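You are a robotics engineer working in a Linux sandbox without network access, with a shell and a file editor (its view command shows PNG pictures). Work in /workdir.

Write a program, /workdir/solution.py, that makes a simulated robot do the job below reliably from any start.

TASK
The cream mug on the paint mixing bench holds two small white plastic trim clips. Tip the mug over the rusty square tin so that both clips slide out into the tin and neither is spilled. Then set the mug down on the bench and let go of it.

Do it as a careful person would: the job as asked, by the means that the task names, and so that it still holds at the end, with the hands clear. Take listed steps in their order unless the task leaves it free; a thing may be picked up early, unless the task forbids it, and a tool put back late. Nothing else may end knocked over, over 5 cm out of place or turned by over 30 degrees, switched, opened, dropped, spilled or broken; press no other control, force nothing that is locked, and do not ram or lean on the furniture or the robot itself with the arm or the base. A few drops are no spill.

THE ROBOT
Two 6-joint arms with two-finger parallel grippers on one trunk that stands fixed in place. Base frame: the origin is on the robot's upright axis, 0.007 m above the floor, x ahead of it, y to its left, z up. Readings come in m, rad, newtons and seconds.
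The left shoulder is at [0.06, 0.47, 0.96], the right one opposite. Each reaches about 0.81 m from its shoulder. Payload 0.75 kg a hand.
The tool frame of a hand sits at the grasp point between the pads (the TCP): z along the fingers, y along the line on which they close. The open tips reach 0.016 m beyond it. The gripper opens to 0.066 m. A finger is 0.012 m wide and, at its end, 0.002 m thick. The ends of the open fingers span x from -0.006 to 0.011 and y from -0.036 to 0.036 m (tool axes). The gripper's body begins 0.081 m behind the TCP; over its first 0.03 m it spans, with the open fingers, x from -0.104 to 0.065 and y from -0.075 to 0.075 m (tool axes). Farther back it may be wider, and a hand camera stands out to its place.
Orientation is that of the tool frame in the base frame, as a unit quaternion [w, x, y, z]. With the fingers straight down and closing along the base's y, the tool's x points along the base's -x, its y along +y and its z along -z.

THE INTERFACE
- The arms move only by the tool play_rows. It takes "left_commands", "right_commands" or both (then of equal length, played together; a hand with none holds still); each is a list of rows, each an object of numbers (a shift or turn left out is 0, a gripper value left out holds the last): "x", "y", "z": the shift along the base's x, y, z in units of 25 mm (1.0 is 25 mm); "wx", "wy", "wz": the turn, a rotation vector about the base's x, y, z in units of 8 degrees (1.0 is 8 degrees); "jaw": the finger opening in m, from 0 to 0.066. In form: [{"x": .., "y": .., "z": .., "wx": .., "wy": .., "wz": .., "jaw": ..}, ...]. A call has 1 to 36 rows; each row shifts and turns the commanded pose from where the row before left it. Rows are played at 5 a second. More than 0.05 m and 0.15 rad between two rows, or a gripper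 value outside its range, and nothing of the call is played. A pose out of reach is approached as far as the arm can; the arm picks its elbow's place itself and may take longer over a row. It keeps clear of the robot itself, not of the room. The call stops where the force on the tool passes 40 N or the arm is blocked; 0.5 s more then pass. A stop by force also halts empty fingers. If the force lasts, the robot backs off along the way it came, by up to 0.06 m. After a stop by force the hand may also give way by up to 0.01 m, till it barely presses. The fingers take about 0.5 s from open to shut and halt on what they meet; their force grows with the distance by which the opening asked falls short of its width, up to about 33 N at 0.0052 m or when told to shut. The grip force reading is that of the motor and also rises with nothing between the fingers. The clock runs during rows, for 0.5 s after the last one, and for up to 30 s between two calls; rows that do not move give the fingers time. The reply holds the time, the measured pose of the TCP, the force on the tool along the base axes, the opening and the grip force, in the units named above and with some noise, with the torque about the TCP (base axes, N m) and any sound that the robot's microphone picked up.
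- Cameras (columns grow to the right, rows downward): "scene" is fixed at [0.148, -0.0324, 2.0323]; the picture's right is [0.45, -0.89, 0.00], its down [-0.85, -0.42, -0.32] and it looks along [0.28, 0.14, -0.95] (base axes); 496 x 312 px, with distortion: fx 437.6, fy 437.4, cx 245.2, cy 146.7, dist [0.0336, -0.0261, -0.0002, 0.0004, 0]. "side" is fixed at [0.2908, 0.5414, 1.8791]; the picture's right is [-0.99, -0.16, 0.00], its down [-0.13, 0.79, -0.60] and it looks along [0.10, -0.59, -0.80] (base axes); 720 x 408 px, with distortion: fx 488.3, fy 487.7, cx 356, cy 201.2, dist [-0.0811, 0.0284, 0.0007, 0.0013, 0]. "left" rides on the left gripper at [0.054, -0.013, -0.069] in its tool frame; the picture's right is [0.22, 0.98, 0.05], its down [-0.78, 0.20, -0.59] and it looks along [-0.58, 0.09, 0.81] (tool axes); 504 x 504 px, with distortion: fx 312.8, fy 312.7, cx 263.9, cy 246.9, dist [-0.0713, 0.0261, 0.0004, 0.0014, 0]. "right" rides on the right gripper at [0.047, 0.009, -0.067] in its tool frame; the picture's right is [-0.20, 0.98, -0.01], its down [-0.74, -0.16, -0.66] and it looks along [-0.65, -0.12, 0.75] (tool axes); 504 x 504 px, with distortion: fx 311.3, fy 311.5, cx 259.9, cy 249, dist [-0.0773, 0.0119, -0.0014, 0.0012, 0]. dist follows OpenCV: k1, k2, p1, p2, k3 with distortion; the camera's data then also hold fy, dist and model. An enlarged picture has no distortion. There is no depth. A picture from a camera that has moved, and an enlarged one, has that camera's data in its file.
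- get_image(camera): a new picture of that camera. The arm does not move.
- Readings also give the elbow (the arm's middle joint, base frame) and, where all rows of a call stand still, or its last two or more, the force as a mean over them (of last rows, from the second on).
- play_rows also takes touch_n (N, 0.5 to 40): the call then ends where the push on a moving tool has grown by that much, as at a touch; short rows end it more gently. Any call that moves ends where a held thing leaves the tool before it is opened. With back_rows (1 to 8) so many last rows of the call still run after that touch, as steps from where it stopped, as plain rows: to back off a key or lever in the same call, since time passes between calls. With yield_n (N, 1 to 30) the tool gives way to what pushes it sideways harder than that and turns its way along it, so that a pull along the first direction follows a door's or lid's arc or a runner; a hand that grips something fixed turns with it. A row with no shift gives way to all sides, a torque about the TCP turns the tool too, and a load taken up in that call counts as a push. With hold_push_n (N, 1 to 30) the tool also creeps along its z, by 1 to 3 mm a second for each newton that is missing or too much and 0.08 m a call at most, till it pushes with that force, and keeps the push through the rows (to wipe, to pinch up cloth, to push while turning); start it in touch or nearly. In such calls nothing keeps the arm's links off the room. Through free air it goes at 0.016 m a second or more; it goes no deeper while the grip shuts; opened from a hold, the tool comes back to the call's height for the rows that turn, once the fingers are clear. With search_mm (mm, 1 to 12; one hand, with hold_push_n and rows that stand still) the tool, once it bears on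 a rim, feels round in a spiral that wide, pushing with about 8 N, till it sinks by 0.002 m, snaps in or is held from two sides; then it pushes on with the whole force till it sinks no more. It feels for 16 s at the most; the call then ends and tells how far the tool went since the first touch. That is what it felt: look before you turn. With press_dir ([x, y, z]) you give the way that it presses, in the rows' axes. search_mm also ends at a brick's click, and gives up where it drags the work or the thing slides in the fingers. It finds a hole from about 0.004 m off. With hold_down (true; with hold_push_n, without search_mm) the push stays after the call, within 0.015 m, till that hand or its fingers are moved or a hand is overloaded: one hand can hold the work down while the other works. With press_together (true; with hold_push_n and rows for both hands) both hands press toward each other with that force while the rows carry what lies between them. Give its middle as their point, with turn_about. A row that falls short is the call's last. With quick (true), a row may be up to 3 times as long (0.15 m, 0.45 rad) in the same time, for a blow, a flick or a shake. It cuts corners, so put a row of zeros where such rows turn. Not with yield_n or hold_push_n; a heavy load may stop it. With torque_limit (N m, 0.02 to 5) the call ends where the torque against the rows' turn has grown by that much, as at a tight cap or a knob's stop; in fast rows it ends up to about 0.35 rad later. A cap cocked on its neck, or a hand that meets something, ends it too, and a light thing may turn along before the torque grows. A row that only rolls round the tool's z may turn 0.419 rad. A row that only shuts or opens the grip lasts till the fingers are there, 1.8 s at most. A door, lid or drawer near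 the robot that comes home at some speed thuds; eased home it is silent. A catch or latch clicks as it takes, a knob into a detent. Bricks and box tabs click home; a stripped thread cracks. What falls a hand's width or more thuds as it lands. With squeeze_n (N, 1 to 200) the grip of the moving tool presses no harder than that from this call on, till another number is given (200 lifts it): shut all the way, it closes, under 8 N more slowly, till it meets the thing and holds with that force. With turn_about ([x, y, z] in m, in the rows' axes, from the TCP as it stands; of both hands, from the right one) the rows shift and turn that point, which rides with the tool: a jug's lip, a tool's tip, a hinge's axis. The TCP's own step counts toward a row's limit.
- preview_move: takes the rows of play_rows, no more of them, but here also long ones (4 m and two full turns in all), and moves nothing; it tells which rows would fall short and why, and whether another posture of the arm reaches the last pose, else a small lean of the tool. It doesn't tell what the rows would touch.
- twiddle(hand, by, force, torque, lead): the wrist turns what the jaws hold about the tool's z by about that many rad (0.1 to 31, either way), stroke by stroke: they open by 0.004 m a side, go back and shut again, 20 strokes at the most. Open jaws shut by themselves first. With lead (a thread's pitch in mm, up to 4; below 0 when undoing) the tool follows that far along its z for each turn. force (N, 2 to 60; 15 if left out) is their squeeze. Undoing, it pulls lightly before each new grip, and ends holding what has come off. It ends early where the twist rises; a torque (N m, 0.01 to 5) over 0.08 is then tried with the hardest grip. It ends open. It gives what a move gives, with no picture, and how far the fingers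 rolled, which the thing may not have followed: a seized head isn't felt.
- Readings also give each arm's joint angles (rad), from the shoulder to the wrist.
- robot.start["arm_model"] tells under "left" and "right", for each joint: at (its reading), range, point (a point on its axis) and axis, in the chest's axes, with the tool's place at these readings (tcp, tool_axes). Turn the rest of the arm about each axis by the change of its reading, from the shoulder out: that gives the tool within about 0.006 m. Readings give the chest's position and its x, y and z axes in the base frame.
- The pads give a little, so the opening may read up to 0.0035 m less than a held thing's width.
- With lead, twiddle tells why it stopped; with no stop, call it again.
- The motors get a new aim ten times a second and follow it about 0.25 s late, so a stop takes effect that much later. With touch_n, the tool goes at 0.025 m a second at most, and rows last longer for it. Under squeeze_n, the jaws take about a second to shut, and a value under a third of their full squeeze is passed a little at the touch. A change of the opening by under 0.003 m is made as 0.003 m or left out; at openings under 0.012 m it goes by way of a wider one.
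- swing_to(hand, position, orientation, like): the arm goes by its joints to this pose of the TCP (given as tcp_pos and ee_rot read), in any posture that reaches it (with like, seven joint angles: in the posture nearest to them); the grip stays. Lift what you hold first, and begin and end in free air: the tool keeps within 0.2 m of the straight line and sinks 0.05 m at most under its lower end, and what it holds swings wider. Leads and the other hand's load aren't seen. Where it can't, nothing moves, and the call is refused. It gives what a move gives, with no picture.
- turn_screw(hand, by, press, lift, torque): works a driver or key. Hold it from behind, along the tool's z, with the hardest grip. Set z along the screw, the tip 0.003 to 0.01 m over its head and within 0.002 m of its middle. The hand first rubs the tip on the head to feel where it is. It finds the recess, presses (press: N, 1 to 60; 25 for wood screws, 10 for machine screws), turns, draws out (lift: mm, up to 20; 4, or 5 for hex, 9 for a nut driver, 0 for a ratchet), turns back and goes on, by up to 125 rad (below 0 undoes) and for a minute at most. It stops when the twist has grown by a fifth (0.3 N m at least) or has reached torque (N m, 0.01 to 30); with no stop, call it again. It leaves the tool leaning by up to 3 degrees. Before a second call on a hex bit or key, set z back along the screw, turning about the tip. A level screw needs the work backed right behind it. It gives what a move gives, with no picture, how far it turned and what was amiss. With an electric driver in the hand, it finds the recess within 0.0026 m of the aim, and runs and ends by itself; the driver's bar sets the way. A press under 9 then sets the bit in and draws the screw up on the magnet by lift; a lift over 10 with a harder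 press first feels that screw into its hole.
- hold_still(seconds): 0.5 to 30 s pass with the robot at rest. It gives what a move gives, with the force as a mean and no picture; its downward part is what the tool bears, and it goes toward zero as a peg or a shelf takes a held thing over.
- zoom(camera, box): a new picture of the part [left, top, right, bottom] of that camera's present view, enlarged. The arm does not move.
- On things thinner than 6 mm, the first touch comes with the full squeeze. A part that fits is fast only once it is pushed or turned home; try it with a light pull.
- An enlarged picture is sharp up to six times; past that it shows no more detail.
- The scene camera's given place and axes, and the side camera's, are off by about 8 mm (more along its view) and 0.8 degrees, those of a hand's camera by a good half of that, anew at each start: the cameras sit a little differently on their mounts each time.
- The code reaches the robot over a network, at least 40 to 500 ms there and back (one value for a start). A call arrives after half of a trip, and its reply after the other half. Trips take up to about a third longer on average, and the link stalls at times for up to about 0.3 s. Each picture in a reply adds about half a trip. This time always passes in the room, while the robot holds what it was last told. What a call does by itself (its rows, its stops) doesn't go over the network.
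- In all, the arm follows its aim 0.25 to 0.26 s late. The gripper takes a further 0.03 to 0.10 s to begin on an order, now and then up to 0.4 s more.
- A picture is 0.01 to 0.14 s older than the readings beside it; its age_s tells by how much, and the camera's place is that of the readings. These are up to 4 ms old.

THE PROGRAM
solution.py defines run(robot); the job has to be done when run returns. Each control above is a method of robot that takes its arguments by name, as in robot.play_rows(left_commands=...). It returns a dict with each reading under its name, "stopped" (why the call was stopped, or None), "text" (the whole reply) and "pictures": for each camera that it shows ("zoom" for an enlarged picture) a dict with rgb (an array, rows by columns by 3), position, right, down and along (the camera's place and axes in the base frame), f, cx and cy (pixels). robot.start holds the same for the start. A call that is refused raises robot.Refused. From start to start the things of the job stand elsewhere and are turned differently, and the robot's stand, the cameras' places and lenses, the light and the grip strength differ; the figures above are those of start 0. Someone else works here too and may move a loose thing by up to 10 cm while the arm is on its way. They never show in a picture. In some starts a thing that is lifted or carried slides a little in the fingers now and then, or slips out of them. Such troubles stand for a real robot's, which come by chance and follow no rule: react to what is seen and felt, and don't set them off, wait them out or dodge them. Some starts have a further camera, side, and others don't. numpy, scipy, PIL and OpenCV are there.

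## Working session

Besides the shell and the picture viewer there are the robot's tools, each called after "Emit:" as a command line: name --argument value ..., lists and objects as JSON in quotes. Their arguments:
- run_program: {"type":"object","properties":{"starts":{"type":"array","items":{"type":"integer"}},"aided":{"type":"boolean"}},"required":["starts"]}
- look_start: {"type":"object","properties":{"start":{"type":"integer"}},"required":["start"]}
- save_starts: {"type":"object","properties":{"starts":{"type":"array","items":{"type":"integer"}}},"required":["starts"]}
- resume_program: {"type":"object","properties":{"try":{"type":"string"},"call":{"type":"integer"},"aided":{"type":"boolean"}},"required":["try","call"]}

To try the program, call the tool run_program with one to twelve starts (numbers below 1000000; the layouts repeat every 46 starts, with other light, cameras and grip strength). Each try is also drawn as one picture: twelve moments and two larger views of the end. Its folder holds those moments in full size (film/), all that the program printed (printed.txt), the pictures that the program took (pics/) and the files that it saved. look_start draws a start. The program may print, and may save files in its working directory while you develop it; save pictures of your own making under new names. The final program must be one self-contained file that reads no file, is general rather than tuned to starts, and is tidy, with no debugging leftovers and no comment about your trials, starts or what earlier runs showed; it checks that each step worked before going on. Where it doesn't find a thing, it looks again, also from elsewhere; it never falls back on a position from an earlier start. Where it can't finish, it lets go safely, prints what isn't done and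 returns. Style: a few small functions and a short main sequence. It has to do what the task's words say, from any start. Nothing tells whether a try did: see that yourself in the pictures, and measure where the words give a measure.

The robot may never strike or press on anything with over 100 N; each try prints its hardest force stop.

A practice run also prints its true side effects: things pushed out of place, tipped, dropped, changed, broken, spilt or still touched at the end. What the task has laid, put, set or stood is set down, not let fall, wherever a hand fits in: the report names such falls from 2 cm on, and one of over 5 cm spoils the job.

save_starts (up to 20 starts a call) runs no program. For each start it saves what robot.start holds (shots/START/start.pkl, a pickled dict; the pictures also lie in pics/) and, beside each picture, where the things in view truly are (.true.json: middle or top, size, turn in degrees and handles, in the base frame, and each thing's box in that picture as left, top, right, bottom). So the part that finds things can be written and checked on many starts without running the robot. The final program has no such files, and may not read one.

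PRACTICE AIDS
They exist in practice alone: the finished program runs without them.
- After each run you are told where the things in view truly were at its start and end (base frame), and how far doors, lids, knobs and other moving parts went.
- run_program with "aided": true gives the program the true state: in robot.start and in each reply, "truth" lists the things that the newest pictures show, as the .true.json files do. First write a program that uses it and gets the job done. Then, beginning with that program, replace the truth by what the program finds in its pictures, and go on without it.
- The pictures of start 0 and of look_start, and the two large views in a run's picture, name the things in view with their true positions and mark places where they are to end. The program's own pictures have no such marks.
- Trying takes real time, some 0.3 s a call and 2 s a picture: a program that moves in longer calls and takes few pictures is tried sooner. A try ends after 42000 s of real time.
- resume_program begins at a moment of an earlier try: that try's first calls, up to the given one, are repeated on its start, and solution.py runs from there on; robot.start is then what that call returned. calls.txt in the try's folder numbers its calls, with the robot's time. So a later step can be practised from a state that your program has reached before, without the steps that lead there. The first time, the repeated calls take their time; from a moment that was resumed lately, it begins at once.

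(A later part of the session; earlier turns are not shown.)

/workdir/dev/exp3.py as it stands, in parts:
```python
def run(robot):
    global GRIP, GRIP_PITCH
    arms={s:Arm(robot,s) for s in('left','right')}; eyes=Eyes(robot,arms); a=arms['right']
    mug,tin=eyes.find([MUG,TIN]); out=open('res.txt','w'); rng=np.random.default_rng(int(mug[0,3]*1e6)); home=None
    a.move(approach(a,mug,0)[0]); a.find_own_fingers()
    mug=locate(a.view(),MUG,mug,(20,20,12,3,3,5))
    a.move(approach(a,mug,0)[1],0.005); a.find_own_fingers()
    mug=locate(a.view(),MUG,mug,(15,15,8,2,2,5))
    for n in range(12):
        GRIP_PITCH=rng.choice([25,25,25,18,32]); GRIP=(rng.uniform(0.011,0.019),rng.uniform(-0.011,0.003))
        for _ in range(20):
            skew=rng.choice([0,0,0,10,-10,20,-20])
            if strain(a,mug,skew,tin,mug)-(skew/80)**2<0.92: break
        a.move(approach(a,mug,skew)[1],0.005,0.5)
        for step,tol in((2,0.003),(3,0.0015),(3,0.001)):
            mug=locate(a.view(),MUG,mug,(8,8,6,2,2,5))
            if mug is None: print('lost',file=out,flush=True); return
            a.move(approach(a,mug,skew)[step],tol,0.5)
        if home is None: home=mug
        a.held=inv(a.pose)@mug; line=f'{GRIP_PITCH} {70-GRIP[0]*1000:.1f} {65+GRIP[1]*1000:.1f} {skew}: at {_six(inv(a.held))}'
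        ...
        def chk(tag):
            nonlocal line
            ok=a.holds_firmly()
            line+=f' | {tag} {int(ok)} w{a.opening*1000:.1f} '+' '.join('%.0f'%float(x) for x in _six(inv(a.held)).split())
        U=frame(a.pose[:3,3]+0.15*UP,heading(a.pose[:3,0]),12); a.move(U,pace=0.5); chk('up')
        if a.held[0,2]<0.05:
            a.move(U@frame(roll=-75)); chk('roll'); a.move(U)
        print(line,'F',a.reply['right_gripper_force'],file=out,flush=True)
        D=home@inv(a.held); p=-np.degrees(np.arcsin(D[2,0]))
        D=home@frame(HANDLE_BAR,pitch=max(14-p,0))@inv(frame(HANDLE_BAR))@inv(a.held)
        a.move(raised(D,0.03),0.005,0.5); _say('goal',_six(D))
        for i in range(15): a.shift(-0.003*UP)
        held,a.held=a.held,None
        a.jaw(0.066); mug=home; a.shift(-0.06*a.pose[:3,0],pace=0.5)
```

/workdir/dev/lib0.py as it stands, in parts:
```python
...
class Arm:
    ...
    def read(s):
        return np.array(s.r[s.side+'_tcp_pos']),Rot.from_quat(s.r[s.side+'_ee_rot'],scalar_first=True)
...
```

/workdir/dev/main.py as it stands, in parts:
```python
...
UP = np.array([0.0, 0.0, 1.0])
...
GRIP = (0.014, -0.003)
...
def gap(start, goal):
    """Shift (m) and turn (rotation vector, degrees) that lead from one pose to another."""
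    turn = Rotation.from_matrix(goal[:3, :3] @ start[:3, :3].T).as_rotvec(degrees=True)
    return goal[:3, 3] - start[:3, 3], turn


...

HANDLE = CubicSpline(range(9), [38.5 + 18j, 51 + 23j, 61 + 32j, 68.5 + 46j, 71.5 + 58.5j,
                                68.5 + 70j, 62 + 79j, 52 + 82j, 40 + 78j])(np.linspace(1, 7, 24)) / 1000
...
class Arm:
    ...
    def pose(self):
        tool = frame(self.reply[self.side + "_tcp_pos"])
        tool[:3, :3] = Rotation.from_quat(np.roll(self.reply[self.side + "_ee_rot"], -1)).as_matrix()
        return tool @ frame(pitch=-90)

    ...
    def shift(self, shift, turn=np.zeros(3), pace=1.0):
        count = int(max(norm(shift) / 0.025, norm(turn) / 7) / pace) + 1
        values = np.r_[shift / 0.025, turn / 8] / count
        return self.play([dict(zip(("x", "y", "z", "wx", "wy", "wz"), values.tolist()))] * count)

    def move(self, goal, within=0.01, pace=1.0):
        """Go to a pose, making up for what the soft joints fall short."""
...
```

Emit:
run_program --starts '[6,14,17,18,58]' --aided true

```text
start 6: the program crashed; ended at 241 s after 161 calls; force stops 2, the hardest at 40 N; side effects: mug tipped; mug is still touched; picture: runs/009_start6/film.png
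truly, at the start (base frame, m): mug middle [0.526, -0.113, 0.929], turned 177.0 degrees; rusty brush tin middle [0.497, 0.166, 0.944], turned -88.0 degrees; trim clip middle [0.531, -0.113, 0.898], turned -93.0 degrees; trim clip middle [0.557, -0.114, 0.898], turned -93.0 degrees; masking tape roll middle [0.337, 0.495, 0.894], turned -60.0 degrees; masking tape roll middle [0.342, 0.357, 0.894], turned -96.0 degrees; stirring stick middle [0.388, -0.341, 0.886], turned -70.0 degrees; spray gun cup middle [0.316, 0.707, 0.939], turned -76.0 degrees; spray gun cup middle [0.469, 0.664, 0.939], turned -70.0 degrees; kitchen scale tare button middle [0.598, 0.356, 0.901], slid to -0.0 (shut 0.0, open 0.002); gun washer start button middle [0.54, 0.737, 0.952], slid to -0.0 (shut 0.0, open 0.004); engine enamel tin middle [0.303, 0.825, 0.931], turned -99.0 degrees; mixing bench middle drawer middle [0.397, 0.525, 0.742], slid to 0.0394 (shut 0.0, open 0.336)
truly, at the end (base frame, m): mug middle [0.499, -0.11, 0.95], turned 174.0 degrees; rusty brush tin middle [0.497, 0.166, 0.944], turned -88.0 degrees; mixing bench right drawer middle [0.439, -0.097, 0.742], slid to 0.0446 (shut 0.0, open 0.336); mixing cup middle [0.692, -0.246, 0.937], turned -136.0 degrees; masking tape roll middle [0.337, 0.495, 0.894], turned -60.0 degrees; stirring stick middle [0.388, -0.341, 0.886], turned -70.0 degrees; masking tape roll middle [0.342, 0.357, 0.894], turned -96.0 degrees; cup of thinner middle [0.77, -0.15, 0.937], turned -28.0 degrees; spray gun cup middle [0.316, 0.707, 0.939], turned -76.0 degrees; spray gun cup middle [0.469, 0.664, 0.939], turned -70.0 degrees; cup of red base coat middle [0.8, 0.087, 0.937], turned -130.0 degrees; kitchen scale tare button middle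 [0.598, 0.356, 0.901], slid to -0.0 (shut 0.0, open 0.002); gun washer start button middle [0.54, 0.737, 0.952], slid to -0.0 (shut 0.0, open 0.004); engine enamel tin middle [0.303, 0.825, 0.931], turned -99.0 degrees; mixing bench middle drawer middle [0.397, 0.525, 0.742], slid to 0.0394 (shut 0.0, open 0.336); cup of grey primer middle [0.852, -0.342, 0.937], turned -100.0 degrees
truly, parts that move: kitchen scale tare button slides from 0 (shut) to 2 (open) mm: -0 at the start, -0 to -0 on the way, -0 at the end; gun washer start button slides from 0 (shut) to 4 (open) mm: -0 at the start, -0 to -0 on the way, -0 at the end; mixing bench middle drawer slides from 0 (shut) to 336 (open) mm: 39.4 at the start, 39.4 to 39.4 on the way, 39.4 at the end; mixing bench right drawer slides from 0 (shut) to 336 (open) mm: 44.6 at the start, 44.6 to 44.6 on the way, 44.6 at the end
Traceback (most recent call last):
  File "solution.py", line 634, in run
    try: _run(robot)
         ~~~~^^^^^^^
  File "solution.py", line 602, in run
    a.move(raised(D,0.03),0.005,0.5); _say('goal',_six(D))
    ~~~~~~^^^^^^^^^^^^^^^^^^^^^^^^^^
  File "solution.py", line 410, in move
    raise Trouble(f"the {self.side} hand did not get to its goal")
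<run_path>.Trouble: the right hand did not get to its goal

start 14: the program crashed; ended at 254 s after 193 calls; force stops 1, the hardest at 42 N; side effects: mug tipped; picture: runs/009_start14/film.png
truly, at the start (base frame, m): mug middle [0.465, -0.142, 0.926], turned 172.0 degrees; rusty brush tin middle [0.397, 0.102, 0.941], turned 112.0 degrees; trim clip middle [0.47, -0.143, 0.894], turned -98.0 degrees; trim clip middle [0.496, -0.147, 0.894], turned -98.0 degrees; masking tape roll middle [0.404, 0.512, 0.891], turned -93.0 degrees; spray gun cup middle [0.409, 0.667, 0.936], turned -107.0 degrees; stirring stick middle [0.41, -0.324, 0.882], turned -73.0 degrees; masking tape roll middle [0.448, 0.336, 0.891], turned -110.0 degrees; mixing cup middle [0.58, -0.328, 0.933], turned -135.0 degrees; spray gun cup middle [0.548, 0.655, 0.936], turned -108.0 degrees; engine enamel tin middle [0.43, 0.811, 0.927], turned -108.0 degrees
truly, at the end (base frame, m): mug middle [0.212, -0.011, 0.411], turned 155.0 degrees; rusty brush tin middle [0.397, 0.102, 0.941], turned 112.0 degrees; trim clip middle [0.216, 0.012, 0.437], turned 101.0 degrees; trim clip middle [0.206, -0.007, 0.424], turned 12.0 degrees; stirring stick middle [0.41, -0.324, 0.882], turned -73.0 degrees; mixing cup middle [0.58, -0.328, 0.933], turned -135.0 degrees; masking tape roll middle [0.404, 0.512, 0.891], turned -93.0 degrees; spray gun cup middle [0.409, 0.667, 0.936], turned -107.0 degrees; masking tape roll middle [0.448, 0.336, 0.891], turned -110.0 degrees; cup of red base coat middle [0.752, -0.032, 0.933], turned -100.0 degrees; spray gun cup middle [0.548, 0.655, 0.936], turned -108.0 degrees; cup of thinner middle [0.8, -0.187, 0.933], turned -94.0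 degrees; engine enamel tin middle [0.43, 0.811, 0.927], turned -108.0 degrees
truly, parts that move: mixing bench right drawer slides from 0 (shut) to 336 (open) mm: 0 at the start, 0 to 0 on the way, 0 at the end; kitchen scale tare button slides from 0 (shut) to 2 (open) mm: -0 at the start, -0 to -0 on the way, -0 at the end
Traceback (most recent call last):
  File "solution.py", line 634, in run
    try: _run(robot)
         ~~~~^^^^^^^
  File "solution.py", line 596, in run
    U=frame(a.pose[:3,3]+0.15*UP,heading(a.pose[:3,0]),12); a.move(U,pace=0.5); chk('up')
                                                            ~~~~~~^^^^^^^^^^^^
  File "solution.py", line 398, in move
    stops, extra = int(not self.shift(*gap(self.pose, goal), pace)), np.zeros(3)
                           ~~~~~~~~~~^^^^^^^^^^^^^^^^^^^^^^^^^^^^^
  File "solution.py", line 394, in shift
    return self.play([dict(zip(("x", "y", "z", "wx", "wy", "wz"), values.tolist()))] * count)
           ~~~~~~~~~^^^^^^^^^^^^^^^^^^^^^^^^^^^^^^^^^^^^^^^^^^^^^^^^^^^^^^^^^^^^^^^^^^^^^^^^^
  File "solution.py", line 625, in _played
    try: return _play(self, rows)
                ~~~~~^^^^^^^^^^^^
  File "solution.py", line 386, in play
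    raise Trouble("the mug slipped out of the fingers")
<run_path>.Trouble: the mug slipped out of the fingers

start 17: the program crashed; ended at 407 s after 354 calls; force stops 2, the hardest at 40 N; side effects: mug tipped; mug is still touched; picture: runs/009_start17/film.png
truly, at the start (base frame, m): mug middle [0.489, -0.12, 0.922], turned -175.0 degrees; rusty brush tin middle [0.408, 0.132, 0.937], turned 20.0 degrees; trim clip middle [0.494, -0.12, 0.89], turned -85.0 degrees; trim clip middle [0.52, -0.118, 0.89], turned -85.0 degrees; masking tape roll middle [0.387, 0.492, 0.887], turned -89.0 degrees; spray gun cup middle [0.383, 0.646, 0.932], turned -103.0 degrees; masking tape roll middle [0.41, 0.354, 0.887], turned -69.0 degrees; stirring stick middle [0.387, -0.254, 0.878], turned -81.0 degrees; spray gun cup middle [0.522, 0.643, 0.932], turned -104.0 degrees; engine enamel tin middle [0.395, 0.791, 0.923], turned -105.0 degrees; gun washer start button middle [0.622, 0.681, 0.944], slid to -0.0 (shut 0.0, open 0.004)
truly, at the end (base frame, m): mug middle [0.473, -0.118, 0.943], turned -172.0 degrees; rusty brush tin middle [0.408, 0.132, 0.937], turned 20.0 degrees; trim clip middle [0.484, -0.111, 0.891], turned -108.0 degrees; stirring stick middle [0.387, -0.254, 0.878], turned -81.0 degrees; masking tape roll middle [0.387, 0.492, 0.887], turned -89.0 degrees; spray gun cup middle [0.383, 0.646, 0.932], turned -103.0 degrees; masking tape roll middle [0.41, 0.354, 0.887], turned -69.0 degrees; mixing cup middle [0.7, -0.313, 0.929], turned -119.0 degrees; spray gun cup middle [0.522, 0.643, 0.932], turned -104.0 degrees; cup of red base coat middle [0.818, 0.023, 0.929], turned -82.0 degrees; engine enamel tin middle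 [0.395, 0.791, 0.923], turned -105.0 degrees; gun washer start button middle [0.622, 0.681, 0.944], slid to -0.0 (shut 0.0, open 0.004)
truly, parts that move: gun washer start button slides from 0 (shut) to 4 (open) mm: -0 at the start, -0 to -0 on the way, -0 at the end; kitchen scale tare button slides from 0 (shut) to 2 (open) mm: -0 at the start, -0 to -0 on the way, -0 at the end
Traceback (most recent call last):
  File "solution.py", line 634, in run
    try: _run(robot)
         ~~~~^^^^^^^
  File "solution.py", line 602, in run
    a.move(raised(D,0.03),0.005,0.5); _say('goal',_six(D))
    ~~~~~~^^^^^^^^^^^^^^^^^^^^^^^^^^
  File "solution.py", line 410, in move
    raise Trouble(f"the {self.side} hand did not get to its goal")
<run_path>.Trouble: the right hand did not get to its goal

start 18: the program ran to its end; ended at 594 s after 508 calls; force stops 0; side effects: none; picture: runs/009_start18/film.png
truly, at the start (base frame, m): mug middle [0.498, -0.169, 0.926], turned -174.0 degrees; rusty brush tin middle [0.482, 0.022, 0.941], turned 11.0 degrees; masking tape roll middle [0.369, 0.551, 0.891], turned -88.0 degrees; masking tape roll middle [0.376, 0.38, 0.891], turned -100.0 degrees; stirring stick middle [0.375, -0.299, 0.883], turned -118.0 degrees; spray gun cup middle [0.362, 0.705, 0.936], turned -102.0 degrees; spray gun cup middle [0.501, 0.705, 0.936], turned -103.0 degrees; engine enamel tin middle [0.371, 0.85, 0.928], turned -104.0 degrees
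truly, at the end (base frame, m): mug middle [0.501, -0.168, 0.926], turned -175.0 degrees; rusty brush tin middle [0.482, 0.022, 0.941], turned 11.0 degrees; stirring stick middle [0.375, -0.299, 0.883], turned -118.0 degrees; mixing bench right drawer middle [0.483, -0.079, 0.739], slid to 0.0 (shut 0.0, open 0.336); mixing cup middle [0.663, -0.199, 0.934], turned -81.0 degrees; masking tape roll middle [0.369, 0.551, 0.891], turned -88.0 degrees; masking tape roll middle [0.376, 0.38, 0.891], turned -100.0 degrees; spray gun cup middle [0.362, 0.705, 0.936], turned -102.0 degrees; spray gun cup middle [0.501, 0.705, 0.936], turned -103.0 degrees; cup of thinner middle [0.788, -0.122, 0.934], turned -43.0 degrees; cup of grey primer middle [0.82, -0.315, 0.934], turned -90.0 degrees
truly, parts that move: mixing bench right drawer slides from 0 (shut) to 336 (open) mm: 0 at the start, 0 to 0 on the way, 0 at the end

start 58: the program ran to its end; ended at 650 s after 534 calls; force stops 0; side effects: none; picture: runs/009_start58/film.png
truly, at the start (base frame, m): mug middle [0.468, -0.112, 0.928], turned 175.0 degrees; rusty brush tin middle [0.563, 0.181, 0.943], turned 93.0 degrees; trim clip middle [0.472, -0.113, 0.896], turned -95.0 degrees; trim clip middle [0.498, -0.115, 0.896], turned -95.0 degrees; masking tape roll middle [0.364, 0.532, 0.933], turned 106.0 degrees; masking tape roll middle [0.405, 0.342, 0.933], turned -55.0 degrees; spray gun cup middle [0.351, 0.685, 0.938], turned -100.0 degrees; spray gun cup middle [0.49, 0.691, 0.938], turned -101.0 degrees; stirring stick middle [0.432, -0.254, 0.884], turned -57.0 degrees; engine enamel tin middle [0.355, 0.831, 0.929], turned -101.0 degrees; gun washer start button middle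 [0.588, 0.735, 0.95], slid to -0.0 (shut 0.0, open 0.004)
truly, at the end (base frame, m): mug middle [0.468, -0.112, 0.928], turned 175.0 degrees; rusty brush tin middle [0.563, 0.181, 0.943], turned 93.0 degrees; trim clip middle [0.482, -0.089, 0.896], turned -72.0 degrees; trim clip middle [0.499, -0.093, 0.896], turned -121.0 degrees; stirring stick middle [0.432, -0.254, 0.884], turned -57.0 degrees; mixing bench right drawer middle [0.504, -0.093, 0.741], slid to 0.0 (shut 0.0, open 0.336); masking tape roll middle [0.364, 0.532, 0.933], turned 106.0 degrees; masking tape roll middle [0.405, 0.342, 0.933], turned -55.0 degrees; spray gun cup middle [0.351, 0.685, 0.938], turned -100.0 degrees; mixing cup middle [0.731, -0.209, 0.935], turned -64.0 degrees; spray gun cup middle [0.49, 0.691, 0.938], turned -101.0 degrees; engine enamel tin middle [0.355, 0.831, 0.929], turned -101.0 degrees; gun washer start button middle [0.588, 0.735, 0.95], slid to -0.0 (shut 0.0, open 0.004)
truly, parts that move: gun washer start button slides from 0 (shut) to 4 (open) mm: -0 at the start, -0 to -0 on the way, -0 at the end; mixing bench right drawer slides from 0 (shut) to 336 (open) mm: 0 at the start, 0 to 0 on the way, 0 at the end
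```

```bash
cd /workdir; for d in runs/009_*; do echo $d; cat $d/res.txt; done
```

```text
runs/009_start14
25 51.4 59.7 10: at -51.2 3.2 58.8 10.2 24.8 0.1 | up 1 w8.6 -55 1 62 5 21 2 | roll 1 w8.4 -54 0 62 5 21 1 F 32.7
25 55.8 58.9 20: at -55.8 4.8 58.5 20.0 25.6 0.2 | up 1 w9.6 -58 3 59 17 22 2 | roll 0 w9.0 -56 -2 66 -3 -17 -1 F 33.3
25 51.4 68.0 0: at -51.4 0.4 67.3 -0.3 25.4 -1.2 | up 1 w8.8 -53 -0 69 -0 26 -0 | roll 1 w8.6 -53 -0 69 0 24 -0 F 33.6
32 53.9 67.0 0: at -54.0 0.4 67.1 -1.1 33.0 -2.1 | up 0 w10.0 -57 -0 74 -1 15 -0 | roll 0 w10.0 -57 -0 73 -1 15 -0 F 33.3
runs/009_start17
25 57.4 65.4 20: at -58.1 4.3 65.2 20.6 24.9 0.6 | up 1 w9.6 -60 0 67 6 19 2 | roll 0 w9.6 -56 -2 68 -6 -3 -3 F 28.0
25 53.2 54.3 -10: at -53.9 -2.5 54.7 -9.5 25.0 1.1 | up 0 w9.1 -58 -2 60 -4 5 -0 | roll 0 w9.1 -57 -2 60 -4 4 -0 F 27.7
25 57.9 57.5 20: at -57.9 4.4 57.9 20.2 25.1 0.2 | up 0 w9.4 -56 0 65 5 -13 2 F 28.0
18 58.9 61.8 20: at -59.3 3.3 61.3 20.5 15.9 1.1 | up 0 w9.2 -56 0 64 5 -11 2 F 27.9
25 54.3 58.6 0: at -54.2 0.5 57.8 0.5 25.4 0.6 | up 0 w12.1 -63 -0 74 0 -2 0 | roll 0 w12.0 -63 -1 76 -0 -2 -3 F 27.8
25 57.7 64.7 -20: at -58.1 -4.7 65.3 -19.6 25.1 0.3 | up 0 w12.1 -63 -1 75 0 -5 -2 F 28.3
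32 56.1 62.8 0: at -56.0 -0.2 62.6 0.1 31.7 0.4 | up 1 w8.9 -56 -1 65 -2 25 -1 | roll 1 w8.9 -55 -1 64 -4 24 -2 F 28.2
18 51.1 62.7 20: at -51.6 6.6 62.0 20.0 18.6 0.0 | up 1 w9.2 -58 0 65 6 19 2 | roll 0 w9.0 -54 -1 68 0 -6 2 F 28.2
32 58.0 55.5 20: at -58.6 4.0 54.6 19.7 33.3 -0.4 | up 0 w9.2 -59 4 55 20 33 -0 | roll 0 w9.4 -56 -2 69 -5 -21 -3 F 28.8
runs/009_start18
18 57.7 56.3 -10: at -57.4 -1.3 56.5 -9.8 18.1 0.2 | up 0 w9.7 -61 -2 59 -5 2 -0 | roll 0 w9.7 -60 -0 61 -6 2 -0 F 21.1
32 54.6 63.3 -20: at -55.5 -4.9 62.9 -19.6 31.5 2.3 | up 0 w9.6 -59 -2 65 -5 18 -2 | roll 0 w9.6 -59 -2 65 -4 18 -2 F 20.6
32 54.1 64.7 -10: at -54.4 -3.1 63.8 -10.2 32.0 -0.3 | up 1 w8.9 -54 -2 66 -4 35 -3 | roll 1 w8.9 -54 -2 66 -5 34 -3 F 21.0
25 54.6 55.8 10: at -53.9 2.8 55.8 10.1 25.3 -0.0 | up 0 w8.9 -57 0 62 6 11 0 | roll 0 w8.9 -57 -1 62 3 8 -0 F 21.1
25 56.4 61.2 0: at -56.4 -0.3 60.7 -0.2 25.2 -0.4 | up 1 w8.9 -56 -1 63 0 25 0 | roll 1 w9.0 -56 -2 64 -4 22 -2 F 21.1
32 53.3 64.7 10: at -53.9 3.5 65.3 9.8 32.6 0.2 | up 1 w8.9 -55 0 66 6 32 3 | roll 1 w8.9 -54 -2 66 -4 27 -2 F 21.1
25 51.8 67.4 0: at -51.2 0.3 67.2 -0.5 25.1 -0.2 | up 1 w9.2 -53 -1 70 1 26 -0 | roll 1 w9.2 -52 -1 69 1 26 -0 F 21.3
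32 58.9 61.3 -20: at -59.7 -3.4 61.5 -20.5 32.6 -1.0 | up 0 w9.6 -58 -2 66 -5 19 -2 | roll 1 w9.6 -58 1 67 -7 19 -2 F 21.2
25 55.6 56.8 -10: at -55.5 -1.9 56.5 -10.1 25.1 0.4 | up 0 w9.5 -59 -2 61 -4 5 -1 | roll 0 w9.5 -59 0 61 -6 4 -1 F 20.9
32 58.4 64.1 0: at -59.2 -0.3 64.3 0.9 30.6 2.2 | up 1 w9.7 -60 -1 65 0 24 -0 | roll 1 w9.7 -59 -2 66 -4 20 -2 F 21.4
25 55.3 55.0 -20: at -56.6 -5.5 54.7 -19.6 24.9 1.0 | up 0 w8.9 -56 -2 64 -4 -10 -1 F 21.2
32 57.3 67.8 0: at -56.6 0.1 67.6 -0.3 32.6 -0.1 | up 1 w9.3 -56 -1 70 1 33 0 | roll 1 w9.5 -54 -2 70 -6 21 -5 F 21.1
runs/009_start58
32 55.7 59.3 20: at -56.7 4.4 59.3 18.6 33.6 -1.7 | up 1 w9.7 -60 0 65 6 21 2 | roll 1 w9.5 -58 0 66 3 20 1 F 30.1
25 52.2 55.6 -10: at -52.8 -3.8 56.9 -10.4 25.7 -1.4 | up 1 w8.6 -55 -1 62 -5 18 -1 | roll 1 w8.6 -55 1 62 -8 18 -1 F 32.7
32 56.7 67.8 -10: at -56.9 -1.9 68.1 -10.1 32.0 0.2 | up 1 w9.1 -56 -1 68 -5 34 -3 | roll 1 w9.1 -55 2 69 -7 35 -3 F 32.8
25 56.1 56.1 -20: at -56.8 -4.4 56.4 -19.7 25.0 -0.3 | up 1 w10.1 -59 -4 56 -19 23 1 | roll 1 w10.1 -59 -2 57 -22 24 1 F 33.0
25 54.0 55.4 0: at -54.0 0.6 55.0 -0.6 25.8 -2.2 | up 1 w8.6 -55 -0 60 -0 19 0 | roll 1 w8.6 -55 -0 60 -0 18 -0 F 33.1
25 56.7 57.3 10: at -56.2 2.8 57.7 8.8 26.2 -2.0 | up 1 w9.1 -58 0 62 5 17 1 | roll 1 w9.1 -58 1 62 5 16 1 F 33.2
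25 55.8 55.9 0: at -55.9 -0.3 57.0 -0.4 25.8 -1.0 | up 1 w8.9 -57 -0 61 -1 19 -0 | roll 1 w8.9 -57 -0 61 -1 19 -0 F 32.6
18 57.5 60.4 0: at -57.4 0.9 59.9 -0.4 19.0 -2.2 | up 1 w8.9 -57 -0 63 -0 20 -0 | roll 1 w8.9 -57 -0 64 -0 20 -0 F 33.3
25 54.0 57.8 0: at -54.1 0.2 58.4 -0.5 26.0 -2.0 | up 1 w8.6 -55 -0 61 -1 25 -0 | roll 1 w8.6 -54 2 61 -3 25 -0 F 32.7
32 55.8 64.8 0: at -55.6 -0.0 64.2 -0.7 32.9 -2.4 | up 1 w8.9 -56 -0 65 -2 33 -1 | roll 1 w8.9 -55 2 66 -4 34 -0 F 33.1
25 58.7 59.0 0: at -59.0 -0.1 58.8 -0.6 25.6 -2.7 | up 1 w9.7 -60 -0 63 -2 14 -0 | roll 1 w9.7 -61 2 64 -5 14 -0 F 33.4
25 53.1 60.7 0: at -53.5 0.4 60.1 -0.6 25.8 -2.5 | up 1 w8.4 -53 -0 63 -2 28 -1 | roll 1 w8.4 -53 -0 63 -1 28 -1 F 33.4
runs/009_start6
25 57.2 60.5 -20: at -57.7 -4.3 60.3 -19.6 25.2 -0.1 | up 1 w9.3 -59 -1 63 -5 14 -1 | roll 1 w9.3 -59 1 62 -8 13 -1 F 33.3
18 54.3 59.4 -20: at -54.8 -4.8 62.1 -19.9 17.9 0.4 | up 0 w9.5 -61 -1 63 -5 3 -0 | roll 0 w9.5 -61 0 64 -7 2 -0 F 32.5
25 56.6 57.3 -20: at -57.1 -5.1 57.1 -20.4 25.0 -0.8 | up 1 w9.2 -59 -1 62 -5 12 -1 | roll 0 w9.2 -59 1 62 -8 12 -1 F 32.6
25 55.7 57.6 20: at -56.1 5.6 57.2 20.4 24.8 0.6 | up 0 w9.2 -56 6 57 20 25 1 | roll 0 w9.2 -60 -2 62 3 -5 -8 F 33.0
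```

```bash
cd /workdir; for s in 14; do echo == $s; tail -12 runs/009_start$s/log.txt | cut -c1-230; done; for s in 6 17; do echo == $s; grep -n " jaw " runs/009_start$s/log.txt | tail -1 | cut -d: -f1 | { read n; tail -n +$((n-1)) runs/009_start$s/log.txt | head -14 | cut -c1-170; }; done
```

```text
== 14
239.6 r run 1 415.1 -112.6 938.5 6.3 23.1 -5.5 w 66.0/0 F 7 st 0.632 ([0.467, -0.14, 0.926], 173.0, 0) 
240.6 r run 1 415.1 -112.6 938.5 6.3 23.1 -5.5 w 66.0/0 F 5 st 0.632 ([0.467, -0.14, 0.926], 173.0, 0) 
241.5 r run 1 414.4 -113.6 937.2 6.2 23.2 -5.8 w 66.0/0 F 8 st 0.630 ([0.467, -0.14, 0.926], 173.0, 0) 
242.4 r run 1 414.2 -114.1 936.7 6.3 23.3 -5.8 w 66.0/0 F 8 st 0.629 ([0.467, -0.14, 0.926], 173.0, 0) 
243.4 r run 1 413.8 -115.0 935.8 6.1 23.5 -6.3 w 66.0/0 F 5 st 0.629 ([0.467, -0.14, 0.926], 173.0, 0) 
244.3 r run 1 413.5 -116.0 934.8 5.6 23.9 -6.9 w 66.0/0 F 7 st 0.630 ([0.467, -0.14, 0.926], 173.0, 0) 
245.3 r run 1 414.6 -113.7 937.7 5.6 23.9 -7.0 w 66.0/0 F 7 st 0.635 ([0.467, -0.14, 0.926], 173.0, 0) 
246.2 r run 1 414.6 -113.7 937.7 5.4 24.1 -7.1 w 66.0/0 F 7 st 0.636 ([0.467, -0.14, 0.926], 173.0, 0) 
247.2 r run 1 414.5 -113.9 937.5 5.3 24.1 -7.2 w 66.0/0 F 8 st 0.635 ([0.467, -0.14, 0.926], 173.0, 0) 
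248.1 r run 1 413.9 -113.4 938.5 5.3 24.1 -7.2 w 66.0/0 F 8 st 0.636 ([0.467, -0.14, 0.926], 173.0, 0) 
250.7 r jaw 8 413.3 -113.4 939.5 5.2 24.0 -6.9 w 9.6/33 F 4 st 0.636 ([0.467, -0.138, 0.927], 174.0, 3) 
254.0 r run 12 415.5 -109.4 1066.2 5.6 13.7 -1.5 w 0.0/25 F 5 st 0.673 ([0.22, -0.013, 0.696], -18.0, 92) STOP stopped in row 11 (right hand): the held thing left the tool; the commanded pose is now the measured one
== 6
204.0 r run 1 489.3 -107.9 936.7 17.0 23.9 0.3 w 66.0/0 F 7 st 0.667 ([0.527, -0.105, 0.929], 178.0, 0) 
207.4 r jaw 8 488.9 -108.5 936.4 16.9 23.7 0.1 w 9.7/33 F 4 st 0.666 ([0.527, -0.105, 0.929], 178.0, 0) 
210.9 r run 13 491.4 -106.8 1054.8 16.8 15.1 -1.6 w 9.2/32 F 12 st 0.695 ([0.504, -0.097, 1.018], -165.0, 46) 
213.1 r run 6 491.2 -108.1 1086.5 16.3 14.9 -1.8 w 9.2/33 F 13 st 0.713 ([0.504, -0.099, 1.05], -166.0, 46) 
  fit 41 holds_firmly mug 0.20 547.9 -117.8 1016.4 -9.0 4.2 6.8 | off -12.1 -2.4 -21.6 -6.0 14.1 4.6
216.9 r run 11 489.0 -104.6 1094.5 20.0 14.2 -73.1 w 9.2/33 F 18 st 0.709 ([0.518, -0.121, 1.083], 168.0, 85) 
  fit 42 holds_firmly mug 0.42 553.4 -146.0 1056.0 14.4 13.2 -67.0 | off -38.4 20.7 -25.3 17.7 29.7 6.8
220.8 r run 11 485.3 -115.3 1097.8 14.3 13.0 -1.6 w 9.2/33 F 14 st 0.707 ([0.5, -0.106, 1.062], -167.0, 44) 
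222.0 r run 2 488.4 -110.6 1089.7 14.5 12.7 -0.8 w 9.2/33 F 17 st 0.709 ([0.503, -0.1, 1.053], -167.0, 43) 
224.9 r run 10 481.3 -114.9 985.3 -1.2 11.6 -5.7 w 9.2/33 F 18 st 0.708 ([0.496, -0.111, 0.95], 175.0, 43) 
226.6 r run 4 483.0 -112.8 984.7 -0.6 9.6 -4.9 w 9.5/33 F 22 st 0.707 ([0.497, -0.11, 0.95], 173.0, 44) 
228.2 r run 4 483.8 -112.3 984.0 -0.7 11.0 -5.6 w 9.2/33 F 30 st 0.711 ([0.498, -0.11, 0.95], 173.0, 44) 
230.0 r run 4 484.2 -113.0 984.0 -0.2 10.1 -5.1 w 8.9/33 F 5 st 0.707 ([0.499, -0.11, 0.95], 173.0, 44) STOP stopped in row 4 (right hand): the force on the tool passed i
231.7 r run 4 482.7 -114.8 983.7 -1.3 11.9 -5.1 w 8.9/34 F 9 st 0.710 ([0.498, -0.111, 0.95], 174.0, 44) 
== 17
377.5 r run 1 460.2 -110.1 931.7 19.0 30.8 -5.8 w 66.0/0 F 7 st 0.649 ([0.498, -0.115, 0.922], -180.0, 0) 
380.7 r jaw 8 460.1 -109.6 931.8 19.0 30.8 -5.7 w 10.2/28 F 6 st 0.650 ([0.498, -0.114, 0.922], -179.0, 1) 
383.7 r run 12 465.1 -103.8 1061.5 19.2 13.8 -1.0 w 9.2/28 F 12 st 0.666 ([0.48, -0.101, 1.019], -164.0, 43) 
385.1 r run 4 461.4 -108.7 1083.7 19.0 13.4 -1.1 w 9.2/28 F 13 st 0.671 ([0.476, -0.106, 1.041], -165.0, 43) 
  fit 78 holds_firmly mug 0.34 513.8 -92.9 1008.3 14.7 9.2 1.4 | off -33.9 11.5 -34.9 14.9 29.1 0.4
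388.2 r run 11 459.2 -106.5 1086.5 22.0 14.4 -73.6 w 9.4/28 F 18 st 0.668 ([0.487, -0.123, 1.059], 177.0, 78) 
  fit 79 holds_firmly mug 0.42 504.5 -171.8 1046.9 1.9 24.6 -76.9 | off -84.4 5.5 -30.3 28.8 53.8 9.4
391.3 r run 11 458.0 -117.3 1095.3 16.2 12.4 -0.9 w 9.2/28 F 13 st 0.671 ([0.472, -0.104, 1.055], -152.0, 41) 
392.3 r run 2 460.0 -110.5 1084.0 16.1 12.3 -0.3 w 9.2/29 F 14 st 0.673 ([0.474, -0.098, 1.043], -152.0, 41) 
394.9 r run 10 453.6 -119.8 985.2 2.1 11.9 -7.9 w 9.2/28 F 15 st 0.663 ([0.471, -0.118, 0.943], -172.0, 41) 
396.0 r run 3 454.9 -115.5 985.2 3.1 10.3 -6.8 w 9.1/28 F 23 st 0.663 ([0.472, -0.115, 0.943], -173.0, 41) 
397.4 r run 4 455.9 -117.0 984.7 2.2 10.9 -7.2 w 9.1/28 F 31 st 0.667 ([0.472, -0.116, 0.943], -173.0, 42) 
398.7 r run 3 456.3 -117.5 984.7 2.6 10.5 -6.5 w 8.9/28 F 5 st 0.664 ([0.473, -0.117, 0.943], -173.0, 42) STOP stopped in row 3 (right hand): the force on the tool passed
399.9 r run 3 456.5 -117.4 984.5 1.9 11.5 -7.0 w 9.0/28 F 7 st 0.669 ([0.473, -0.116, 0.943], -174.0, 42) 
```

```bash
cd /workdir; grep -A18 -m1 "^goal" runs/009_start58/log.txt | cut -c1-140;  grep -A18 -m1 "^goal" runs/009_start14/log.txt | cut -c1-140
```

```text
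goal 407.0 -91.8 944.3 3.4 19.4 1.2
49.5 r run 1 406.6 -93.3 973.1 2.7 18.8 0.6 w 9.5/30 F 15 st 0.673 ([0.466, -0.115, 0.96], 176.0, 1) 
50.4 r run 1 406.0 -92.9 969.3 2.7 18.9 0.6 w 9.5/30 F 14 st 0.672 ([0.466, -0.114, 0.956], 176.0, 1) 
51.3 r run 1 406.3 -92.1 967.2 2.7 18.8 0.6 w 9.5/30 F 13 st 0.673 ([0.466, -0.114, 0.954], 176.0, 1) 
52.1 r run 1 406.6 -91.4 966.4 2.9 18.6 0.9 w 9.5/30 F 6 st 0.673 ([0.467, -0.113, 0.953], 176.0, 1) 
53.0 r run 1 406.7 -91.0 964.5 2.9 18.6 1.0 w 9.5/30 F 6 st 0.673 ([0.467, -0.113, 0.952], 176.0, 1) 
53.9 r run 1 406.9 -90.7 960.8 2.9 18.6 1.0 w 9.5/30 F 5 st 0.672 ([0.467, -0.112, 0.948], 176.0, 1) 
54.8 r run 1 406.5 -89.8 958.7 2.9 18.5 1.4 w 9.5/30 F 3 st 0.673 ([0.467, -0.111, 0.946], 176.0, 1) 
55.6 r run 1 406.9 -89.4 956.3 2.9 18.5 1.4 w 9.5/30 F 4 st 0.673 ([0.467, -0.111, 0.944], 176.0, 1) 
56.5 r run 1 407.0 -89.0 954.1 2.9 18.5 1.5 w 9.5/30 F 5 st 0.673 ([0.467, -0.11, 0.942], 176.0, 1) 
57.4 r run 1 407.0 -88.8 950.9 3.0 18.4 1.5 w 9.5/31 F 4 st 0.672 ([0.467, -0.11, 0.939], 176.0, 1) 
58.2 r run 1 407.1 -88.8 948.4 3.0 18.4 1.5 w 9.5/30 F 6 st 0.671 ([0.468, -0.11, 0.937], 176.0, 1) 
59.1 r run 1 407.2 -88.9 944.5 3.0 18.4 1.5 w 9.5/30 F 5 st 0.671 ([0.468, -0.11, 0.933], 176.0, 1) 
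60.0 r run 1 407.1 -88.9 941.7 3.0 18.4 1.5 w 9.5/30 F 5 st 0.670 ([0.468, -0.11, 0.93], 176.0, 1) 
60.8 r run 1 407.0 -89.0 939.7 3.2 18.4 1.5 w 9.5/30 F 6 st 0.668 ([0.468, -0.11, 0.928], 176.0, 1) 
61.7 r run 1 406.8 -89.0 939.2 3.2 18.0 1.3 w 9.5/30 F 6 st 0.668 ([0.467, -0.11, 0.928], 176.0, 1) 
64.2 r jaw 8 406.8 -89.0 939.2 3.1 18.0 1.6 w 65.9/0 F 5 st 0.668 ([0.468, -0.109, 0.928], 176.0, 0) 
65.8 r run 5 351.5 -90.9 942.5 2.7 18.5 -0.1 w 65.9/0 F 18 st 0.639 ([0.468, -0.109, 0.928], 176.0, 0) 
67.6 r run 5 344.8 -87.6 969.8 -9.0 26.1 1.8 w 65.9/0 F 19 st 0.719 ([0.468, -0.109, 0.928], 176.0, 0) 
goal 417.7 -118.1 941.9 0.7 19.2 -3.7
46.4 r run 1 417.6 -117.5 969.1 1.0 18.3 -2.7 w 8.4/33 F 4 st 0.650 ([0.466, -0.142, 0.954], 173.0, 1) 
47.3 r run 1 417.5 -117.8 965.7 1.2 18.3 -2.6 w 8.4/33 F 3 st 0.647 ([0.466, -0.142, 0.951], 173.0, 1) 
48.2 r run 1 417.3 -117.9 963.0 1.1 18.3 -2.7 w 8.4/33 F 5 st 0.647 ([0.466, -0.142, 0.948], 173.0, 1) 
49.3 r run 1 417.6 -117.5 957.9 1.1 18.5 -2.9 w 8.4/33 F 8 st 0.647 ([0.466, -0.142, 0.943], 173.0, 1) 
50.2 r run 1 417.2 -118.0 954.4 0.8 18.8 -3.2 w 8.4/33 F 6 st 0.647 ([0.466, -0.143, 0.94], 173.0, 1) 
51.2 r run 1 417.4 -117.8 952.0 0.9 18.7 -2.9 w 8.4/34 F 4 st 0.646 ([0.466, -0.142, 0.938], 173.0, 1) 
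52.1 r run 1 417.4 -117.1 950.3 1.0 18.5 -2.7 w 8.4/33 F 3 st 0.646 ([0.466, -0.142, 0.936], 173.0, 1) 
53.1 r run 1 417.5 -117.0 946.7 0.9 18.7 -2.7 w 8.4/32 F 4 st 0.646 ([0.466, -0.142, 0.932], 173.0, 1) 
54.0 r run 1 417.6 -116.8 943.9 0.9 18.7 -2.7 w 8.4/33 F 4 st 0.646 ([0.466, -0.141, 0.93], 173.0, 1) 
55.0 r run 1 417.7 -116.7 940.4 0.9 18.7 -2.7 w 8.4/34 F 4 st 0.645 ([0.466, -0.142, 0.927], 173.0, 1) 
55.9 r run 1 417.9 -116.8 939.7 1.0 18.3 -2.8 w 8.4/32 F 5 st 0.644 ([0.467, -0.141, 0.926], 173.0, 1) 
56.9 r run 1 417.8 -116.4 939.3 1.1 18.1 -3.1 w 8.4/33 F 8 st 0.644 ([0.467, -0.141, 0.926], 173.0, 1) 
57.8 r run 1 417.7 -115.9 939.0 1.1 17.6 -3.2 w 8.4/33 F 9 st 0.644 ([0.467, -0.141, 0.926], 173.0, 2) 
58.7 r run 1 418.3 -115.4 938.7 1.3 17.4 -3.1 w 8.4/33 F 12 st 0.644 ([0.467, -0.14, 0.926], 173.0, 2) 
59.7 r run 1 418.3 -114.9 938.4 1.3 17.0 -3.1 w 8.6/33 F 13 st 0.644 ([0.467, -0.14, 0.926], 173.0, 2) 
63.0 r jaw 8 416.9 -116.2 926.9 1.1 18.1 -3.0 w 65.6/0 F 10 st 0.642 ([0.469, -0.14, 0.926], 173.0, 0) 
64.8 r run 5 361.4 -116.5 936.1 0.7 18.5 -4.4 w 65.6/0 F 15 st 0.612 ([0.469, -0.14, 0.926], 173.0, 0) 
66.5 r run 5 352.2 -131.7 960.2 15.0 27.1 -5.1 w 65.6/0 F 13 st 0.543 ([0.469, -0.14, 0.926], 173.0, 0) 
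```

```bash
cd /workdir; grep "fit" runs/009_start14/log.txt | tail -4 | cut -c1-170;  grep -n -B3 -A3 "w 12\.[0-9]" runs/009_start17/log.txt | grep -B2 -A3 " jaw " | cut -c1-170 | head -30; python3 dev/ov.py view/a.png 3 009_start14:$(grep fit runs/009_start14/log.txt | tail -1 | awk '{print $2}') 009_start6:41,42 009_start17:78,79; ls runs/009_start14/film
```

```text
  fit 45 locate mug 0.68 474.8 -121.1 884.0 -1.6 -2.7 -4.3 | off -0.2 -3.5 -1.4 -0.2 0.5 -0.3
  fit 46 locate mug 0.67 474.7 -121.1 884.0 -1.6 -2.7 -4.3 | off -0.1 0.0 -0.0 0.0 0.1 0.0
  fit 47 locate mug 0.65 474.6 -122.3 883.0 -1.8 -2.3 -4.5 | off -0.1 -1.1 -1.0 -0.2 0.4 -0.2
  fit 48 locate mug 0.65 475.6 -122.4 883.2 -1.7 -3.2 -4.6 | off 1.0 -0.1 0.1 -0.0 -0.9 -0.1
200-195.8 r run 1 470.1 -116.1 938.5 5.9 22.7 -4.0 w 66.0/0 F 6 st 0.674 ([0.501, -0.116, 0.922], -174.0, 0) 
201-196.5 r run 1 468.6 -117.9 935.7 6.0 22.7 -4.1 w 66.0/0 F 6 st 0.669 ([0.501, -0.116, 0.922], -174.0, 0) 
202-198.9 r jaw 8 468.6 -117.9 935.6 6.1 22.7 -4.1 w 8.2/28 F 4 st 0.668 ([0.501, -0.116, 0.922], -174.0, 0) 
203:201.9 r run 12 471.9 -119.0 1054.8 4.8 14.3 -2.6 w 12.1/28 F 12 st 0.702 ([0.504, -0.116, 1.011], -175.0, 19) 
204:203.4 r run 5 469.9 -114.4 1086.5 4.9 14.0 -2.8 w 12.1/28 F 12 st 0.724 ([0.502, -0.111, 1.043], -174.0, 19) 
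205-  fit 47 holds_firmly mug 0.68 510.0 -115.0 998.1 4.5 16.3 -3.2 | off -32.5 1.2 -36.8 0.2 27.7 0.3
--
239-  fit 54 locate mug 0.56 517.5 -115.3 879.1 8.0 -1.1 -4.3 | off 0.0 -0.0 -0.0 0.0 0.0 -0.0
240-238.0 r run 1 458.7 -123.3 943.5 -13.3 22.6 -3.7 w 65.9/0 F 15 st 0.744 ([0.495, -0.115, 0.922], -173.0, 0) 
241-240.2 r jaw 8 459.6 -122.4 942.4 -13.4 22.3 -4.0 w 9.4/28 F 10 st 0.745 ([0.497, -0.128, 0.923], 172.0, 2) 
242:243.4 r run 13 463.6 -117.6 1062.9 -14.3 13.6 -3.0 w 12.1/28 F 12 st 0.790 ([0.495, -0.124, 1.018], 167.0, 23) 
243:244.9 r run 5 461.8 -120.8 1093.0 -13.6 13.2 -2.9 w 12.1/28 F 12 st 0.797 ([0.493, -0.126, 1.048], 168.0, 22) 
244-  fit 55 holds_firmly mug 0.74 496.4 -129.6 1002.2 -13.8 18.6 -0.7 | off -41.5 -6.3 -30.8 -19.4 30.5 2.5
00_0s.png
01_12s.png
02_28s.png
03_51s.png
04_69s.png
05_85s.png
06_104s.png
07_123s.png
08_146s.png
09_182s.png
10_217s.png
11_254s.png
```

View /workdir/view/a.png

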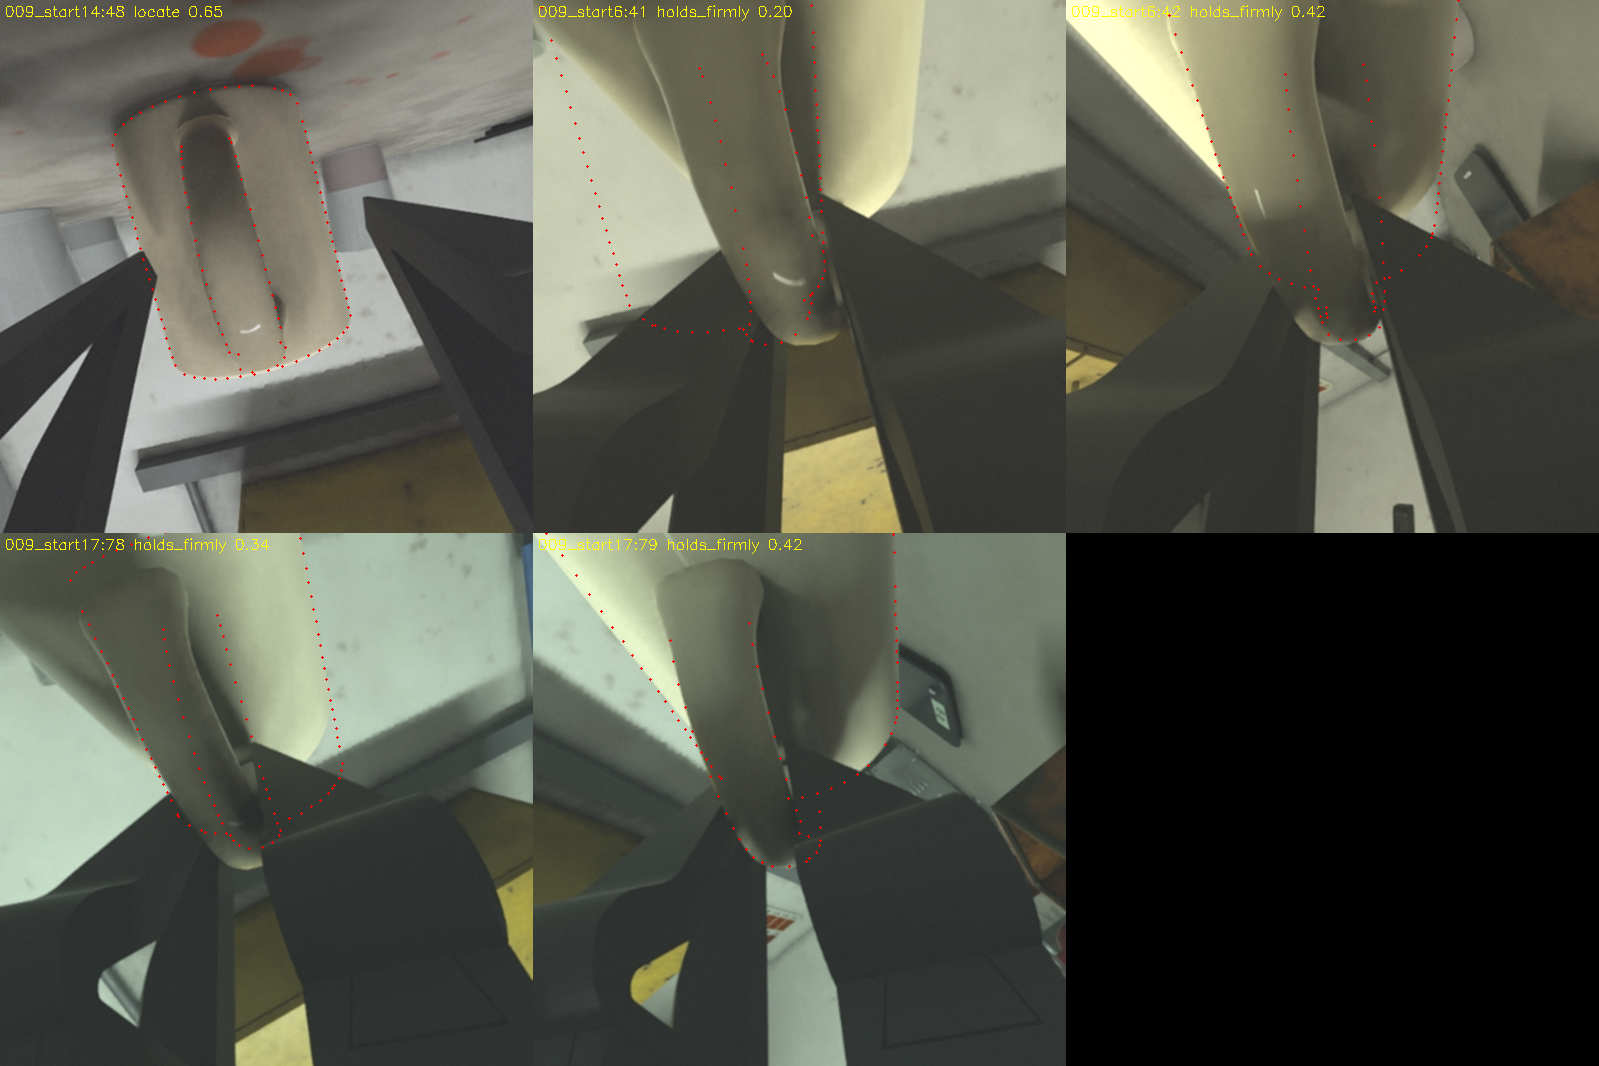

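```bash
cd /workdir; python3 - <<'EOF'
s=open('dev/exp3.py').read()
s=s.replace("GRIP_PITCH=rng.choice([25,25,25,18,32]); GRIP=(rng.uniform(0.011,0.019),rng.uniform(-0.011,0.003))","GRIP_PITCH=rng.choice([26,30,36]); GRIP=(rng.uniform(0.017,0.021),rng.uniform(-0.003,0.002))")
s=s.replace("[0,0,0,10,-10,20,-20]","[0,0,0,10,-10,15,-15]").replace("range(12)","range(9)")
s=s.replace("a.move(U,pace=0.5); chk('up')","\n        d,t=gap(a.pose,U)\n        for i in range(8): a.shift(d/8,t/8,0.5)\n        a.move(U); chk('up')").replace("12); \n","12)\n")
s=s.replace("        for i in range(15): a.shift(-0.003*UP)\n","""        for i in range(25):
            z=a.pose[2,3]; a.shift(-0.004*UP)
            if a.pose[2,3]<D[2,3]+0.012 and z-a.pose[2,3]<0.0012: break
""")
open('dev/exp3.py','w').write(s)
EOF
cat dev/main.py dev/exp3.py dev/dbg.py > solution.py; python3 -m py_compile solution.py
```

```text
(no output)
```

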